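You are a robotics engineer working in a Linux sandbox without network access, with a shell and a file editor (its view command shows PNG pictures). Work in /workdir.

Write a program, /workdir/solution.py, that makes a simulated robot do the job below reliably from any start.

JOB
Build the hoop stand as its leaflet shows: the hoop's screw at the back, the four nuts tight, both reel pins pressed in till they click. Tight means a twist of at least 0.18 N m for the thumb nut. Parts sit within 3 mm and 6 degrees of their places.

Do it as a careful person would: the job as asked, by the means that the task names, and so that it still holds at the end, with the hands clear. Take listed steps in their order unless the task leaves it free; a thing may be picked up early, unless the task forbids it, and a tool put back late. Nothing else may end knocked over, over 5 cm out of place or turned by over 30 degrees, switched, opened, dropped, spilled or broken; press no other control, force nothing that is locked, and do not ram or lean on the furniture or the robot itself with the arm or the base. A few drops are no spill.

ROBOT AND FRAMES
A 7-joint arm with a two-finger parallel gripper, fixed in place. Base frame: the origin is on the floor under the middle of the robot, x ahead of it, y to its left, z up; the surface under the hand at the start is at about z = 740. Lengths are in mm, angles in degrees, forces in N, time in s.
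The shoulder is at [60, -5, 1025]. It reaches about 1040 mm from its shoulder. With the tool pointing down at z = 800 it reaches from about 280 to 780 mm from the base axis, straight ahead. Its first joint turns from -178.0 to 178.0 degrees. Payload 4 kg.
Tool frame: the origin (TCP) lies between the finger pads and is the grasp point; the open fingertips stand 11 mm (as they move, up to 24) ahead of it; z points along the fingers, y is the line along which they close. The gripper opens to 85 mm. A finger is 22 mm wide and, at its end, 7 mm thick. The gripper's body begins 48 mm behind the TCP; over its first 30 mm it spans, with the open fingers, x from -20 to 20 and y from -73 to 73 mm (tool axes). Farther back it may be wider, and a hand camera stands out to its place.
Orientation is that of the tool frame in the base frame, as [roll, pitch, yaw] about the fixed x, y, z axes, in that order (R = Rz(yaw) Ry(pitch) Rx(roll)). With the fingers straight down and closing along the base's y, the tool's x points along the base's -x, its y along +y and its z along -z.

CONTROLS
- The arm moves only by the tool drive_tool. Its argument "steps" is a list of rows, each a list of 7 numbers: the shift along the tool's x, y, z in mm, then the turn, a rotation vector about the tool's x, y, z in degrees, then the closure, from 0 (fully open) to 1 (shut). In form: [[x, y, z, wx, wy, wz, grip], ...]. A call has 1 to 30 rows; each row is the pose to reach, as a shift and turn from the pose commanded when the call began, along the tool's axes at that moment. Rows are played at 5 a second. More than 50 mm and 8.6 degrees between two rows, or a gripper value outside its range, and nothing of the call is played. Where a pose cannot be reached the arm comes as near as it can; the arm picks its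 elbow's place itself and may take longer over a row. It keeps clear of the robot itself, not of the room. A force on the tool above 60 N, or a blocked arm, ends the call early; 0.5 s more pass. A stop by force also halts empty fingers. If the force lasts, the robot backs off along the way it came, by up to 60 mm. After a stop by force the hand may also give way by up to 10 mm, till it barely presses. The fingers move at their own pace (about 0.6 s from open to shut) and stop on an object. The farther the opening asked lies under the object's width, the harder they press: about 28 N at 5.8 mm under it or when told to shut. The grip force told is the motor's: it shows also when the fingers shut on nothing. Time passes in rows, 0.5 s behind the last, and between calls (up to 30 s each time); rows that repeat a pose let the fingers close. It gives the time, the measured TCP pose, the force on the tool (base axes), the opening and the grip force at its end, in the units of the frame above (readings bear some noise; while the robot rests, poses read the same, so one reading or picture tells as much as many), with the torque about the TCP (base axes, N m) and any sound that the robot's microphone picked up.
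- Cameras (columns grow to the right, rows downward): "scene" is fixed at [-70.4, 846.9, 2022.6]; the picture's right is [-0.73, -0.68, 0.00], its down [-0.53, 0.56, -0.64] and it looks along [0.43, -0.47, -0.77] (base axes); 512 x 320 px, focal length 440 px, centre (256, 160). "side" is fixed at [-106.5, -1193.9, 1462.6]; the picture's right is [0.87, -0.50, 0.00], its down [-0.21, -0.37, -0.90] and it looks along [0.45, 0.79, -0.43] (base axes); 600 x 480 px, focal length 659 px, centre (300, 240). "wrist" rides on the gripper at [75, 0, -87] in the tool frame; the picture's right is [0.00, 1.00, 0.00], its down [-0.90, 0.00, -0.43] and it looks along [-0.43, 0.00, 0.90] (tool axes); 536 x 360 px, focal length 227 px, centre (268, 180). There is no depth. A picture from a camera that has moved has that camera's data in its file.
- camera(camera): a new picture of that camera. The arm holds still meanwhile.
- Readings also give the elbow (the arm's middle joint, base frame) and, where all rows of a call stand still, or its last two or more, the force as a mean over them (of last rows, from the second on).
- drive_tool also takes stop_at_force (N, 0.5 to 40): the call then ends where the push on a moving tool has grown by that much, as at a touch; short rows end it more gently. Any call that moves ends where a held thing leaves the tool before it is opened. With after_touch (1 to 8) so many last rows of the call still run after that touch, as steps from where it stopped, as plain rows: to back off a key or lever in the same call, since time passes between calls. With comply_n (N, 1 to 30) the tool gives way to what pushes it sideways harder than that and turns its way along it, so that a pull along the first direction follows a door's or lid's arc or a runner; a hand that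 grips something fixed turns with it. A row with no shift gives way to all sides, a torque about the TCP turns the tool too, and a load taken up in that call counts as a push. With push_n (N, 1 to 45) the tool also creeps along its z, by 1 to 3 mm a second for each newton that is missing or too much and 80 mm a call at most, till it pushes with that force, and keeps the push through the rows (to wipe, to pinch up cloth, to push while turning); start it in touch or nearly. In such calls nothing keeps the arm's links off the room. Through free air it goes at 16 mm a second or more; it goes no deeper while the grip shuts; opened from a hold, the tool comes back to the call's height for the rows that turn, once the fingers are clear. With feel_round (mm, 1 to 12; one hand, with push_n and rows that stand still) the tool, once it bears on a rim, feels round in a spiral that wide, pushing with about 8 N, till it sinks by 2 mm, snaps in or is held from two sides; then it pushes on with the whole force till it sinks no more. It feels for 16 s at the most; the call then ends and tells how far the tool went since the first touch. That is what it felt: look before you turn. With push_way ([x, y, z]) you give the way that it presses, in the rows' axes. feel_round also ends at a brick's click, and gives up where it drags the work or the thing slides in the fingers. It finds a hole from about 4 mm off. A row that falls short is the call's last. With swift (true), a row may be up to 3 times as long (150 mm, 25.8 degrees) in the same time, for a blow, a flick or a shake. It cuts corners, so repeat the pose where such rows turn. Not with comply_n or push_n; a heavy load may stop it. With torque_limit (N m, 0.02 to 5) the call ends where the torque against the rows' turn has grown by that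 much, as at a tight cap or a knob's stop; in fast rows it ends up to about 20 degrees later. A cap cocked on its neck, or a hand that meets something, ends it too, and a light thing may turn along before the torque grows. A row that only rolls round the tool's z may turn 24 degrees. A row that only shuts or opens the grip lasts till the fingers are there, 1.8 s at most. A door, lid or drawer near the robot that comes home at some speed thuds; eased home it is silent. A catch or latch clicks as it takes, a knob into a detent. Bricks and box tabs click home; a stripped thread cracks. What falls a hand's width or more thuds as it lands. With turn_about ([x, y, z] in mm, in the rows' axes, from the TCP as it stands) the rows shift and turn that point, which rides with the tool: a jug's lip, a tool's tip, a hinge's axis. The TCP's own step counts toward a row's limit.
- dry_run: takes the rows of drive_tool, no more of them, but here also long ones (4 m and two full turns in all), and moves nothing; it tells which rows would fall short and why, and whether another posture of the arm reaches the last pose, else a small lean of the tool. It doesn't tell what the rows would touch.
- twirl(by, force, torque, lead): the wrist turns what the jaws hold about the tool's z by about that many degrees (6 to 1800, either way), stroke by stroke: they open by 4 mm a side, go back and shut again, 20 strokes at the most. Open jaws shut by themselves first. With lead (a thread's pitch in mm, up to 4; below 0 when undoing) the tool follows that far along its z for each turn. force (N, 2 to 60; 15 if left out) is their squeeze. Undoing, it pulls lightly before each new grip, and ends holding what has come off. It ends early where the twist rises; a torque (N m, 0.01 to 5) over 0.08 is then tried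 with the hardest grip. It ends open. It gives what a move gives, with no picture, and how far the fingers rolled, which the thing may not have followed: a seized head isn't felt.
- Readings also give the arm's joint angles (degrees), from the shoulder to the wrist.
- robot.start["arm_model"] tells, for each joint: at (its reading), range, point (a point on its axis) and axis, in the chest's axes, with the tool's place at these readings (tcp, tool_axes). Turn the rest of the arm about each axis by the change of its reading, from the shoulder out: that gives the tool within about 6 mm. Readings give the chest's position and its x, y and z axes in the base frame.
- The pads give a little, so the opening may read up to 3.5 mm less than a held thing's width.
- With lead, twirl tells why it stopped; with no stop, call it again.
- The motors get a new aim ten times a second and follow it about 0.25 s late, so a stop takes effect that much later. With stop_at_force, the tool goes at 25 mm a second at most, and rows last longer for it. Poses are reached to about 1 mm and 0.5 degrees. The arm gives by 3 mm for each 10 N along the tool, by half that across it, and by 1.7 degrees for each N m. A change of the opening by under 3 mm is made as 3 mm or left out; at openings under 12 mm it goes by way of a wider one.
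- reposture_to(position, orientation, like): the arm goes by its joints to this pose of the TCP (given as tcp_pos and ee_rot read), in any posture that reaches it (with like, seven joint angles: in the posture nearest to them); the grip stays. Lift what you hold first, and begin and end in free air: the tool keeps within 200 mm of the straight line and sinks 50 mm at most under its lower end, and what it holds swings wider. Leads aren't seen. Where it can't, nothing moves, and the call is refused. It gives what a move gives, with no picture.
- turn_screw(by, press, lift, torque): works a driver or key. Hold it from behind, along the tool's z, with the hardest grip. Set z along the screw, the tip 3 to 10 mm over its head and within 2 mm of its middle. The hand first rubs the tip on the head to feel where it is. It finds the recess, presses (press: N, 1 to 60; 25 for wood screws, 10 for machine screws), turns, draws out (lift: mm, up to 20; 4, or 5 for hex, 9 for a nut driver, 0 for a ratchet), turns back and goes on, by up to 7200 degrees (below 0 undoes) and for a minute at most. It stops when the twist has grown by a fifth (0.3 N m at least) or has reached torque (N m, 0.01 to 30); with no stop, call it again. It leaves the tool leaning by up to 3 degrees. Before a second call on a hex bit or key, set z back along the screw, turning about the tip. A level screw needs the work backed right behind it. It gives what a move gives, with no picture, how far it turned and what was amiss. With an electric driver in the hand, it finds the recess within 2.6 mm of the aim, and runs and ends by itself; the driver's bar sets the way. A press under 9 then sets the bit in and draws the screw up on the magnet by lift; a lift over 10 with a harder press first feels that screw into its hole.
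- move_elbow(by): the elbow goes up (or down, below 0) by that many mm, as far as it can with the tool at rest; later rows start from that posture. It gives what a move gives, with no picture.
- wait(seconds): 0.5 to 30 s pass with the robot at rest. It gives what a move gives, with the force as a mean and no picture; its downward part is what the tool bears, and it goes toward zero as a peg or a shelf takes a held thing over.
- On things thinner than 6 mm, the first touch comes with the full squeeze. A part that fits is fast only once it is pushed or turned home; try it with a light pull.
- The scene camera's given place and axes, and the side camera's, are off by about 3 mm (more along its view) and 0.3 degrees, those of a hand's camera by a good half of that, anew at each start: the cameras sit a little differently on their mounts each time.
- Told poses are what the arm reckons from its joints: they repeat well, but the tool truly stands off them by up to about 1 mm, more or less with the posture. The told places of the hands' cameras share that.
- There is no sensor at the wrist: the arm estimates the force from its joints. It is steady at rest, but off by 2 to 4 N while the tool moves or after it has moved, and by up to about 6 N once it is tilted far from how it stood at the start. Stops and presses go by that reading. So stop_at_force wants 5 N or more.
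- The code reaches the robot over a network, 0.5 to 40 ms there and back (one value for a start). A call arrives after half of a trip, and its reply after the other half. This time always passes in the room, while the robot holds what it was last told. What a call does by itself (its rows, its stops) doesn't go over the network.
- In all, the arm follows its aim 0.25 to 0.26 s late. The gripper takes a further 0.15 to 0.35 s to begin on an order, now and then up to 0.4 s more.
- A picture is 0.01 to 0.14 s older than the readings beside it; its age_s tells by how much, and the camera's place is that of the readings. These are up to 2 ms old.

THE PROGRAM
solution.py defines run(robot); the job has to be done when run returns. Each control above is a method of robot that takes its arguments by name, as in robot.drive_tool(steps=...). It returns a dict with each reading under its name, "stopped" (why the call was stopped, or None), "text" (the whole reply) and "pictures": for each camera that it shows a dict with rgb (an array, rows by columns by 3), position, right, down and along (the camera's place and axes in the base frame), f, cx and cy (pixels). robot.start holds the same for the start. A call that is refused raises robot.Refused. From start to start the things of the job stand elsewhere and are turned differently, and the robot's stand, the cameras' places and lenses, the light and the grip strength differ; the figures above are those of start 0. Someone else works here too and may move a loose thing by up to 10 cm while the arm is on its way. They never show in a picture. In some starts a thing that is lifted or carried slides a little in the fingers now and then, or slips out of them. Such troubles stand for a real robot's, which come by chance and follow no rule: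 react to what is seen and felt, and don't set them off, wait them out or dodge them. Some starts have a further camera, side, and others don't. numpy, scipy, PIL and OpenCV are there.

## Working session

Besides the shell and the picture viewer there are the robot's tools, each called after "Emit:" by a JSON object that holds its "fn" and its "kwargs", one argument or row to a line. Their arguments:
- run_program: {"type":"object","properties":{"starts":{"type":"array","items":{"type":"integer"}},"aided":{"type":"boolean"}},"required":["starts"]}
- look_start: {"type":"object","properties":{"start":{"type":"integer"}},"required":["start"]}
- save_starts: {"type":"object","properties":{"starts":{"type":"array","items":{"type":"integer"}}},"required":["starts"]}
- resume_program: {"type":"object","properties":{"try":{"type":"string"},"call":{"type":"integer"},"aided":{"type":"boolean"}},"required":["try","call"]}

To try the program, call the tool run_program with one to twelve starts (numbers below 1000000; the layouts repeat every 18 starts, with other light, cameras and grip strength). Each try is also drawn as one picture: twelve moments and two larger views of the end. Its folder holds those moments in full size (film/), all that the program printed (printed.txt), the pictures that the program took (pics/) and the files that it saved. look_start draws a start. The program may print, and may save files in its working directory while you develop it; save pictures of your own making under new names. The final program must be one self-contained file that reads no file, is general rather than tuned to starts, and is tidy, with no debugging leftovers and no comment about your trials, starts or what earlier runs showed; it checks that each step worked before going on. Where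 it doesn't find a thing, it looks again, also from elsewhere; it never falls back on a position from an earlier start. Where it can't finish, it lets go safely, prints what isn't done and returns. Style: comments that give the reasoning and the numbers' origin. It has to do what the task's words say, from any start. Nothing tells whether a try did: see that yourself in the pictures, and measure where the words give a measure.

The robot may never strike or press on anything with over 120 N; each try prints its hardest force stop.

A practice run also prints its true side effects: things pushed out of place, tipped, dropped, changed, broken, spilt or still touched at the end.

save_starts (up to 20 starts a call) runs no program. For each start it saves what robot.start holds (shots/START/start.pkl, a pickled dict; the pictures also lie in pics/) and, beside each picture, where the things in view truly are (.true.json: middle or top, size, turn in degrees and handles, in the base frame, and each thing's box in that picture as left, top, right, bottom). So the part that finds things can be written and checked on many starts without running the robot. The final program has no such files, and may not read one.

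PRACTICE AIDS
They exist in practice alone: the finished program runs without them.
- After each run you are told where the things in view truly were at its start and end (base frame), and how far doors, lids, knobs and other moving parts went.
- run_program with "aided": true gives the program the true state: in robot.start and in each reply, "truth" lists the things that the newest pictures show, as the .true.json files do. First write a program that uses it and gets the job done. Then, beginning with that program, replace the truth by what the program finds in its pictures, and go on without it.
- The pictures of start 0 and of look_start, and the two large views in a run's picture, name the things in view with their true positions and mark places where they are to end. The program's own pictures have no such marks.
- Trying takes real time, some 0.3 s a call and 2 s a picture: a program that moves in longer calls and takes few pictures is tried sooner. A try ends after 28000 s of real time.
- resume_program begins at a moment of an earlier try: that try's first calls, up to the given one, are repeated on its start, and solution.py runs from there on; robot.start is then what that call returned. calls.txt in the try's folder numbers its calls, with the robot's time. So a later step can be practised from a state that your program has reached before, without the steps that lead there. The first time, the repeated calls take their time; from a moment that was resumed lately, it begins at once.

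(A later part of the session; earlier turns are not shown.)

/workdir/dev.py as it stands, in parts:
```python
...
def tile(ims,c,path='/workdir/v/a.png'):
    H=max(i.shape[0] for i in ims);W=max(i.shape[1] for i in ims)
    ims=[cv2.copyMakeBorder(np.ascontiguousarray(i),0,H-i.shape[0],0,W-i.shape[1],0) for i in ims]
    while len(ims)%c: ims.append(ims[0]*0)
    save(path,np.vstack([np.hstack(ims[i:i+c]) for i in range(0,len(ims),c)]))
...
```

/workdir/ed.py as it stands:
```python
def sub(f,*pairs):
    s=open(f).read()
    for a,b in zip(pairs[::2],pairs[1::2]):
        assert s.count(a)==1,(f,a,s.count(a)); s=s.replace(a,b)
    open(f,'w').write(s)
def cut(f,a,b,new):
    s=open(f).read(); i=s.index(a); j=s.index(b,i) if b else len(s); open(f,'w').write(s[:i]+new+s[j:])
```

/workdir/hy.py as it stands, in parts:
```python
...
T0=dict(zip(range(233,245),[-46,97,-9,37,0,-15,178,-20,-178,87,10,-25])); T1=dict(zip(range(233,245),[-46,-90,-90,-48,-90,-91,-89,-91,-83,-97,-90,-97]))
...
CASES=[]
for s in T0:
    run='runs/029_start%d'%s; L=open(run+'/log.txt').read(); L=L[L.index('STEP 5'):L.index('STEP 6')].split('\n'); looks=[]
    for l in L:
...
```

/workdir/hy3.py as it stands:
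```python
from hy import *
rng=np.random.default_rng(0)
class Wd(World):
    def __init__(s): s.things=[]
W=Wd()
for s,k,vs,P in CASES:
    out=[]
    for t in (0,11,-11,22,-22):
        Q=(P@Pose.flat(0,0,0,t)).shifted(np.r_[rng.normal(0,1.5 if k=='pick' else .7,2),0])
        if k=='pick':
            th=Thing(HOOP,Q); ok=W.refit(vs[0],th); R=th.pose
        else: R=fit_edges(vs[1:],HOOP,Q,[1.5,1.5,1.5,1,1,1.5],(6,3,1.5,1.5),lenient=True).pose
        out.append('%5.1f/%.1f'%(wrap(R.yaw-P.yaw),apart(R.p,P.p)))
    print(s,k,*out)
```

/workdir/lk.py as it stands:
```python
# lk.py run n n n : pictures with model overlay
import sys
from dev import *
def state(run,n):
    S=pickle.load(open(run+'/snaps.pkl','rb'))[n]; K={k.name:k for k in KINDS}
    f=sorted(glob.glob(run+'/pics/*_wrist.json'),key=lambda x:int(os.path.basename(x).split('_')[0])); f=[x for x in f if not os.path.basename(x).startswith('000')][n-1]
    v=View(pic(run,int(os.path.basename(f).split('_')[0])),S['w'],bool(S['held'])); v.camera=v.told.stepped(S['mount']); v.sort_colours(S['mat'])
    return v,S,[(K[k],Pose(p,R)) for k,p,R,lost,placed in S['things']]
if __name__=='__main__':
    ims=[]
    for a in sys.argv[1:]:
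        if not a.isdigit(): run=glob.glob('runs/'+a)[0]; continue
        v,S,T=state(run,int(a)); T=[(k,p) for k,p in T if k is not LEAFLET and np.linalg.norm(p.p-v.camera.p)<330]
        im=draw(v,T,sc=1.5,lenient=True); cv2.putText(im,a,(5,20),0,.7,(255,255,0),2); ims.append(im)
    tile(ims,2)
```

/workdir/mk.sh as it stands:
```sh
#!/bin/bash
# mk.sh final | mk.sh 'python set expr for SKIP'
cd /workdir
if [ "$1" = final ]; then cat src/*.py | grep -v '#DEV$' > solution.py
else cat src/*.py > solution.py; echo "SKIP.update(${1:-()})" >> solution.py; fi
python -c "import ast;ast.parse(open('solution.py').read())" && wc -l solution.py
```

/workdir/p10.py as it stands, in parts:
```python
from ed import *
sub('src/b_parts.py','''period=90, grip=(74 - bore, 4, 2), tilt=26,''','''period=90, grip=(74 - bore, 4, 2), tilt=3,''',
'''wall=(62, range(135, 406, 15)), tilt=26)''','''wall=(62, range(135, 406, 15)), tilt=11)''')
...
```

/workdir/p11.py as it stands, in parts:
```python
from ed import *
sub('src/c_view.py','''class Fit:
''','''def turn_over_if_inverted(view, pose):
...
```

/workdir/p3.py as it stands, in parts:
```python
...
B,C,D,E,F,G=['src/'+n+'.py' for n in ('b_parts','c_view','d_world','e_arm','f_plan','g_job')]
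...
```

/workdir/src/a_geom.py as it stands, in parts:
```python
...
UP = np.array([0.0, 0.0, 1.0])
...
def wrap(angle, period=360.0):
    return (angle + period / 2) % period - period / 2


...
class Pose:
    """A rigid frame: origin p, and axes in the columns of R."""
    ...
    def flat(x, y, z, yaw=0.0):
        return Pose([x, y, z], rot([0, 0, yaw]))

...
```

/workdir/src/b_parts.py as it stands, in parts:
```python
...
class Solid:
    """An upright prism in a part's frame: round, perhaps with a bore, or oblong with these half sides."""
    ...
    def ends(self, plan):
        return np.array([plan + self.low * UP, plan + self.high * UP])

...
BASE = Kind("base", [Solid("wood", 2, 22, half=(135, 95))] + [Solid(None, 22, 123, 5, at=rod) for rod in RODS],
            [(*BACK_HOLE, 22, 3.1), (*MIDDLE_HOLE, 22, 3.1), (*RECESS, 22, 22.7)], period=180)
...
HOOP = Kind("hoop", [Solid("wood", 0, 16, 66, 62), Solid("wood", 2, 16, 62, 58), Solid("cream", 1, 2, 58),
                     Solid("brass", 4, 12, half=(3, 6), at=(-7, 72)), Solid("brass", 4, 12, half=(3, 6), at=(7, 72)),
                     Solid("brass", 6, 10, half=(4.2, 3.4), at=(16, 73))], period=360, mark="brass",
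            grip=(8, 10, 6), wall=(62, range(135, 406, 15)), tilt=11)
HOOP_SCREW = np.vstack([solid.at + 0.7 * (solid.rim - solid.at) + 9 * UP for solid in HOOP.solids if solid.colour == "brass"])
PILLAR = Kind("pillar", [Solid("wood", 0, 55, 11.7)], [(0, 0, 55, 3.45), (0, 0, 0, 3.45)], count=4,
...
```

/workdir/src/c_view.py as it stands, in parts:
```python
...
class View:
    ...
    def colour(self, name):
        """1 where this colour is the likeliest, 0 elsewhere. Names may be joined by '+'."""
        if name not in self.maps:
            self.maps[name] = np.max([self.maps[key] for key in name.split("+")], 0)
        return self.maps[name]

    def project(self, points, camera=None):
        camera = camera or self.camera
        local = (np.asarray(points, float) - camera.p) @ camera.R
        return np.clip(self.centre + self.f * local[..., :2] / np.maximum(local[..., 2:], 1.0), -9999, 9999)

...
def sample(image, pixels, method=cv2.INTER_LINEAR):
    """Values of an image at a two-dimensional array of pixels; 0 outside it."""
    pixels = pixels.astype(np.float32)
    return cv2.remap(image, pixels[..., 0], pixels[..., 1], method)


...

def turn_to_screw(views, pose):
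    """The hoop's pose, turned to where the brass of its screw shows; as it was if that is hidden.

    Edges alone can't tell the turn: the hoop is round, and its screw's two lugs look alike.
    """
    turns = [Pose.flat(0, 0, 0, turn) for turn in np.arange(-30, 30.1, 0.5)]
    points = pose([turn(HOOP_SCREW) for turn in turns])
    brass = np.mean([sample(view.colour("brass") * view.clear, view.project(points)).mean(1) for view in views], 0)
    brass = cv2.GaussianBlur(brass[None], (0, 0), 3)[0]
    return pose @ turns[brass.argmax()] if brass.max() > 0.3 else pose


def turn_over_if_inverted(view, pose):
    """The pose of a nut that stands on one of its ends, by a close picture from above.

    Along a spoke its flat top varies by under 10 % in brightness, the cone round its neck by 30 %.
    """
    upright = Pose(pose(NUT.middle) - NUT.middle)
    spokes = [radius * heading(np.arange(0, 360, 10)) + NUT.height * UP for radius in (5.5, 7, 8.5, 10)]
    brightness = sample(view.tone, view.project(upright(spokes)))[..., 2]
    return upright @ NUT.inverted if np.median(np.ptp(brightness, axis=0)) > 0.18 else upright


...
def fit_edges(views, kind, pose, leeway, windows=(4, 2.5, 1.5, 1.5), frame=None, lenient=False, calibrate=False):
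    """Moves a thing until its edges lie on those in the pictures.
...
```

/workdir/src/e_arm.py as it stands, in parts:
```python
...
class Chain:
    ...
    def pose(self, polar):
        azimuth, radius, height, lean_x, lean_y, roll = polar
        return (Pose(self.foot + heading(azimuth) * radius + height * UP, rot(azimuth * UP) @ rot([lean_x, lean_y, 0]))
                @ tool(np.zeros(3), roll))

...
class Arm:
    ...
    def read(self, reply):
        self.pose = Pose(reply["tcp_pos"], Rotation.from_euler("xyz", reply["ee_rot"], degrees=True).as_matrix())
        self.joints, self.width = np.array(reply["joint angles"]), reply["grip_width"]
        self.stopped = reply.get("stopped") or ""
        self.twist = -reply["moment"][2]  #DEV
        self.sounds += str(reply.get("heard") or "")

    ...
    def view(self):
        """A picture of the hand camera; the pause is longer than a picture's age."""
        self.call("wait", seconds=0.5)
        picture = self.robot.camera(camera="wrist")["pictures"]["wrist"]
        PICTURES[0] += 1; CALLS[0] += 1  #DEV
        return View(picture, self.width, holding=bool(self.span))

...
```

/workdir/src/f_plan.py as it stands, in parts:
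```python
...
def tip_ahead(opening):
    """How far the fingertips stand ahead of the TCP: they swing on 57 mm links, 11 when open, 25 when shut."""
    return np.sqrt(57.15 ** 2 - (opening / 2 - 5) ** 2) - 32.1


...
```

```bash
cd /workdir && cat > hy4.py <<'E'
from hy import *
ims=[]
for s in T0:
    run='runs/029_start%d'%s; L=open(run+'/log.txt').read(); L=L[L.index('STEP 5'):L.index('STEP 6')].split('\n')
    for l in L:
        w=l.split()
        if len(w)>2 and w[1]=='look': n=int(w[2])
        if len(w)>2 and w[1]=='gauge': last=n
    v,S,T=state(run,last); tcp=Pose(*S['tcp']); P=tcp@Pose(*S['hold']); B=[p for k,p in T if k is BASE][0]
    seat=[c for c in CASES if c[0]==s and c[1]=='seat'][0]; fin=fit_edges(seat[2][1:],HOOP,seat[3],[1.5,1.5,1.5,1,1,1.5],lenient=True).pose.yaw
    err=wrap(fin-B.yaw); pads=tcp@Pose([0,0,tip_ahead(S['w'])-10]); out=[]
    for t in (0,11,-11):
        f=fit_edges([v],HOOP,P@Pose.flat(0,0,0,t),[1,.7,.3,.2,.7,1.5],(4,2.5,1.5,1.5),pads,lenient=True); out.append('%5.1f (%.2f)'%(wrap(f.pose.yaw-P.yaw-err),f.share))
    pts=P([Pose.flat(0,0,0,t)(HOOP_SCREW) for t in (-12,0,12)])
    pv,pp=[(c[2][0],c[3]) for c in CASES if c[0]==s and c[1]=='pick'][0]
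    print(s,'as run %.1f'%err,'new',*out,'clear held',sample(v.clear,v.project(pts)).mean(1).round(2),'pick',sample(pv.clear,pv.project(pp([Pose.flat(0,0,0,t)(HOOP_SCREW) for t in (-12,0,12)]))).mean(1).round(2))
E
OMP_NUM_THREADS=1 python hy4.py
```

```text
233 as run -1.1 new   2.1 (0.63)   2.1 (0.63)   2.1 (0.63) clear held [1. 1. 1.] pick [1. 1. 1.]
234 as run 1.3 new  -2.1 (0.62)  -2.1 (0.62)  -2.1 (0.62) clear held [1. 1. 1.] pick [1. 1. 1.]
235 as run -1.7 new   2.8 (0.48)   2.8 (0.48)   2.8 (0.48) clear held [1. 1. 1.] pick [1. 1. 1.]
236 as run 1.1 new  -1.4 (0.65)  -1.4 (0.65)  -1.4 (0.65) clear held [1. 1. 1.] pick [1. 1. 1.]
237 as run 0.6 new  -0.2 (0.67)  -0.2 (0.67)  -0.2 (0.67) clear held [1. 1. 1.] pick [1. 1. 1.]
238 as run -1.9 new   3.6 (0.60)   3.6 (0.60)   3.6 (0.60) clear held [1. 1. 1.] pick [1. 1. 1.]
239 as run 1.5 new  -2.9 (0.65)  -2.9 (0.65)  -2.9 (0.65) clear held [1. 1. 1.] pick [1. 1. 1.]
240 as run -2.1 new   3.2 (0.62)   3.2 (0.62)   3.2 (0.62) clear held [1. 1. 1.] pick [1. 1. 1.]
241 as run 0.1 new  -0.7 (0.62)  -0.7 (0.62)  -0.7 (0.62) clear held [1. 1. 1.] pick [1. 1. 1.]
242 as run -0.6 new   1.0 (0.59)   1.0 (0.59)   1.0 (0.59) clear held [1. 1. 1.] pick [0.25 0.   0.  ]
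243 as run -0.9 new   1.9 (0.61)   1.9 (0.61)   1.9 (0.61) clear held [1. 1. 1.] pick [1. 1. 1.]
244 as run 0.6 new  -1.5 (0.58)  -1.5 (0.58)  -1.5 (0.58) clear held [1. 1. 1.] pick [1. 1. 1.]
```

```bash
cd /workdir && cat > hy5.py <<'E'
from hy import *
import dev
G=fit_edges.__globals__
H=[]
for s in T0:
    run='runs/029_start%d'%s; L=open(run+'/log.txt').read(); L=L[L.index('STEP 5'):L.index('STEP 6')].split('\n')
    for l in L:
        w=l.split()
        if len(w)>2 and w[1]=='look': n=int(w[2])
        if len(w)>2 and w[1]=='gauge': last=n
    v,S,T=state(run,last); tcp=Pose(*S['tcp']); P=tcp@Pose(*S['hold']); B=[p for k,p in T if k is BASE][0]
    seat=[c for c in CASES if c[0]==s and c[1]=='seat'][0]; fin=fit_edges(seat[2][1:],HOOP,seat[3],[1.5,1.5,1.5,1,1,1.5],lenient=True).pose.yaw
    H.append((v,P@Pose.flat(0,0,0,wrap(fin-B.yaw))))
PK=[(c[2][0],c[3]) for c in CASES if c[1]=='pick' and c[0]!=242]
S0=G['HOOP_SCREW'].copy(); br=[so for so in HOOP.solids if so.colour=='brass']; Z=[(so.low,so.high) for so in br]
for dz in (-3,0,2,4,6):
    G['HOOP_SCREW']=S0+dz*UP
    for so,(a,b) in zip(br,Z): so.low,so.high=a+dz,b+dz
    e1=np.array([wrap(turn_to_screw([v],P).yaw-P.yaw) for v,P in H]); e2=np.array([wrap(turn_to_screw([v],P).yaw-P.yaw) for v,P in PK])
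    F=[fit_edges([v],HOOP,P,[1.5,1.5,0,0,0,1.5],(3,2,1.5)) for v,P in PK]; e3=np.array([wrap(f.pose.yaw-P.yaw) for f,(v,P) in zip(F,PK)])
    print(dz,'held',e1.round(1),'rms %.2f'%np.sqrt((e1**2).mean()),'| pick brass %.2f edges %.2f'%(np.sqrt((e2**2).mean()),np.sqrt((e3**2).mean())),sum(f.count for f in F))
ims=[]
for so,(a,b) in zip(br,Z): so.low,so.high=a,b
for v,P in H[:6]:
    c=v.project(P([5,72,8])); sc=5
    im=cv2.resize(np.clip(v.rgb*1.2,0,255).astype(np.uint8),None,fx=sc,fy=sc,interpolation=cv2.INTER_CUBIC)
    for so in br:
        h=cv2.convexHull(np.float32((v.project(P(so.ends(so.corners))).reshape(-1,2)+.5)*sc-.5)); cv2.polylines(im,[np.int32(h)],True,(0,0,255),1)
    ims.append(cv2.getRectSubPix(im,(400,400),tuple(map(float,c*sc))))
tile(ims,3)
E
OMP_NUM_THREADS=1 python hy5.py
```

```text
-3 held [ 3.5 -2.   0.  -2.5 -1.   0.   0.   2.5  1.   1.5  2.5 -3. ] rms 2.01 | pick brass 2.29 edges 2.09 2341
0 held [ 2.  -1.   3.  -1.5  0.   2.5 -2.   3.   0.   0.5  1.5 -2. ] rms 1.87 | pick brass 0.97 edges 0.96 2387
2 held [ 0.5 -0.5  2.5 -1.   0.5  3.  -2.   1.  -1.   0.   0.5 -1. ] rms 1.42 | pick brass 0.50 edges 0.30 2433
4 held [-0.5  0.   1.5  0.   1.5  1.5 -1.5  0.  -1.5  0.   0.  -0.5] rms 0.99 | pick brass 0.43 edges 0.65 2424
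6 held [-1.5  1.   0.5  0.5  2.5  1.   0.  -1.5 -2.5 -0.5 -1.   0.5] rms 1.32 | pick brass 1.00 edges 1.13 2396
```

View /workdir/v/a.png

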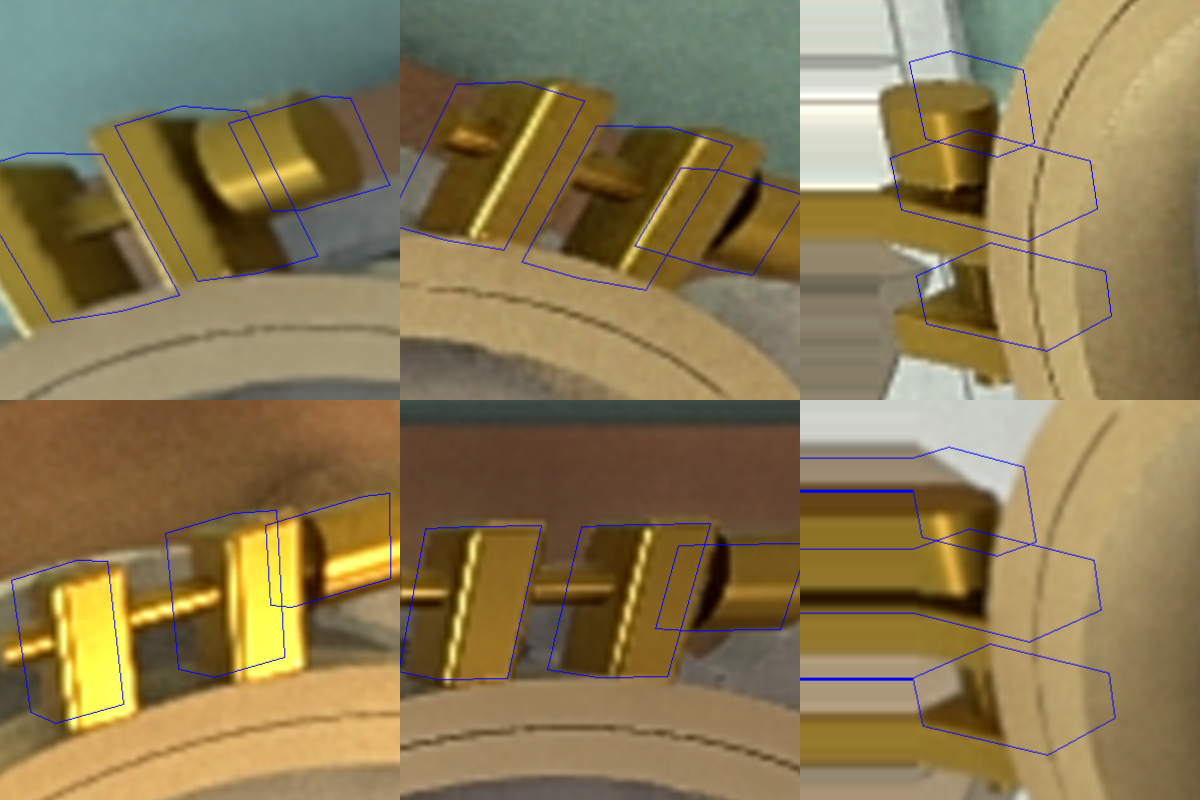

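```bash
cd /workdir && cat > p12.py <<'E'
from ed import *
sub('src/b_parts.py','''                     Solid("brass", 4, 12, half=(3, 6), at=(-7, 72)), Solid("brass", 4, 12, half=(3, 6), at=(7, 72)),
                     Solid("brass", 6, 10, half=(4.2, 3.4), at=(16, 73))], period=360''','''                     Solid("brass", 6.5, 14.5, half=(3, 6), at=(-7, 72)), Solid("brass", 6.5, 14.5, half=(3, 6), at=(7, 72)),
                     Solid("brass", 8.5, 12.5, half=(4.2, 3.4), at=(16, 73))], period=360''',
'(solid.rim - solid.at) + 9 * UP','(solid.rim - solid.at) + 12 * UP')
cut('src/c_view.py','def turn_to_screw','def turn_over_if','''def turn_to_screw(views, pose):
    """The hoop's pose, turned to where the brass of its screw shows; as it was if that is hidden or agrees.

    This is good to 2 degrees. Edges are finer, but may take one of the screw's two lugs for the other.
    """
    turns = np.arange(-30, 30.1, 0.5)
    points = pose([Pose.flat(0, 0, 0, turn)(HOOP_SCREW) for turn in turns])
    brass = np.mean([sample(view.colour("brass") * view.clear, view.project(points)).mean(1) for view in views], 0)
    brass = cv2.GaussianBlur(brass[None], (0, 0), 3)[0]
    turn = turns[brass.argmax()]
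    return pose @ Pose.flat(0, 0, 0, turn) if brass.max() > 0.3 and abs(turn) > 2.5 else pose


''')
E
python p12.py; export OMP_NUM_THREADS=1; python hy3.py | awk '{printf "%s%s", $0, (NR%2?"  |  ":"\n")}' | cut -c1-150; python hy4.py | cut -c1-70; (python t3.py 0 1 2 3 4 5 6 7 > /tmp/t1.txt 2>&1 & python t3.py 8 9 10 11 12 13 14 17 > /tmp/t2.txt 2>&1; wait); cat /tmp/t1.txt /tmp/t2.txt | grep -i "hoop\|error" | cut -c1-220; cat /tmp/t1.txt /tmp/t2.txt | wc -l
```

```text
233 pick   0.4/0.0   0.4/0.0   0.4/0.0   0.4/0.0   0.4/0.0  |  233 seat   0.9/0.2   0.9/0.2   0.9/0.2   0.9/0.2   0.9/0.2
234 pick  -0.1/0.1  -0.0/0.1   1.0/0.1  -0.1/0.1   1.0/0.1  |  234 seat  -0.4/0.1  -0.4/0.1  -0.4/0.1  -0.4/0.1  -0.4/0.1
235 pick  -0.1/0.1  -0.0/0.1  -0.0/0.1  -0.0/0.1  -0.0/0.1  |  235 seat   0.0/0.1   0.0/0.1   0.0/0.1   0.0/0.1   0.0/0.1
236 pick  -0.3/0.0  -0.2/0.0  -0.2/0.0  -0.1/0.2  -0.2/0.0  |  236 seat   1.2/0.1   1.3/0.2   1.2/0.2   1.2/0.1   1.2/0.2
237 pick   0.0/0.1  -0.0/0.1  -0.0/0.1   0.0/0.1   0.0/0.1  |  237 seat   0.6/0.2   0.7/0.2   0.7/0.2   0.7/0.2   0.7/0.2
238 pick  -0.6/0.1  -0.6/0.2  -0.3/0.2  -0.7/0.2  -1.3/0.7  |  238 seat   0.3/0.2   0.3/0.2   0.3/0.2   0.3/0.2   0.2/0.2
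239 pick   0.1/0.0   0.1/0.0  -0.2/0.0   0.2/0.0  -0.1/0.1  |  239 seat   0.6/0.1   0.5/0.1   0.5/0.1   0.5/0.1   0.5/0.1
240 pick   0.0/0.0   0.0/0.0   0.1/0.0  -0.0/0.0  -0.0/0.0  |  240 seat  -0.8/0.2  -0.9/0.2  -0.8/0.2  -0.8/0.2  -0.8/0.2
241 pick   0.1/0.1   0.2/0.0   0.1/0.1   0.1/0.0   0.1/0.1  |  241 seat   0.4/0.2   0.3/0.2   0.4/0.2   0.3/0.1   0.4/0.2
242 pick  -0.0/0.0  11.0/0.0 -11.0/0.0  22.0/0.0 -22.0/0.0  |  242 seat  -0.8/0.1  -0.8/0.1  -0.8/0.1  -0.8/0.1  -0.8/0.1
243 pick  -0.1/0.1  -0.2/0.0  -0.1/0.1  -0.1/0.1  -0.1/0.0  |  243 seat  -0.0/0.1  -0.0/0.1   0.0/0.1   0.0/0.1  -0.0/0.1
244 pick  -0.3/0.1  -0.4/0.2  -0.4/0.2  -0.3/0.1  -0.3/0.0  |  244 seat   0.9/0.2   0.8/0.2   0.9/0.2   0.9/0.2   0.9/0.2
233 as run -1.1 new   0.7 (0.67)   0.1 (0.69)   0.1 (0.69) clear held 
234 as run 1.4 new  -0.9 (0.67)  -0.7 (0.66)  -0.7 (0.66) clear held [
235 as run -1.7 new   1.0 (0.58)   1.0 (0.57)   1.0 (0.57) clear held 
236 as run 1.0 new  -0.5 (0.68)  -0.3 (0.69)  -0.3 (0.69) clear held [
237 as run 0.6 new   0.3 (0.71)   0.9 (0.66)   0.9 (0.66) clear held [
238 as run -1.9 new   1.9 (0.62)   2.0 (0.62)   2.0 (0.62) clear held 
239 as run 1.5 new  -1.3 (0.63)  -1.4 (0.62)  -1.4 (0.62) clear held [
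240 as run -2.0 new   2.2 (0.62)   0.9 (0.66)   0.9 (0.66) clear held 
241 as run 0.1 new  -1.1 (0.62)  -1.8 (0.65)  -1.8 (0.65) clear held [
242 as run -0.8 new   0.5 (0.66)   0.5 (0.66)   0.5 (0.66) clear held 
243 as run -1.0 new   0.9 (0.63)   0.9 (0.64)   0.9 (0.64) clear held 
244 as run 0.5 new   0.1 (0.63)   0.1 (0.63)   0.1 (0.63) clear held [
1 15s [] [('hoop', [2.7, -0.0, 0.0]), ('pincushion', [3.0, -0.0, 0.0])] [ 0.76 -1.05 -1.62 -0.03 -0.1  -0.16]
16
```

```bash
cd /workdir && export OMP_NUM_THREADS=1 && python mock.py 0 8 | cut -c1-120 && ./mk.sh && cp -r src old/src_030 && python -m pyflakes solution.py 2>/dev/null | head
```

```text
0 954s robot, 13s cpu clamp t20 s19 w15 o35 c0.1; PARK; PARK; pin t0 s96 w70 o85 c0.6; PARK; pin t50 s47 w6 o26 c0.1; pi
8 970s robot, 11s cpu pillar t20 s19 w24 o44 c0.1; PARK; pillar t32 s32 w24 o44 c0.1; PARK; pin t0 s96 w18 o38 c0.3; PAR
1712 solution.py
```

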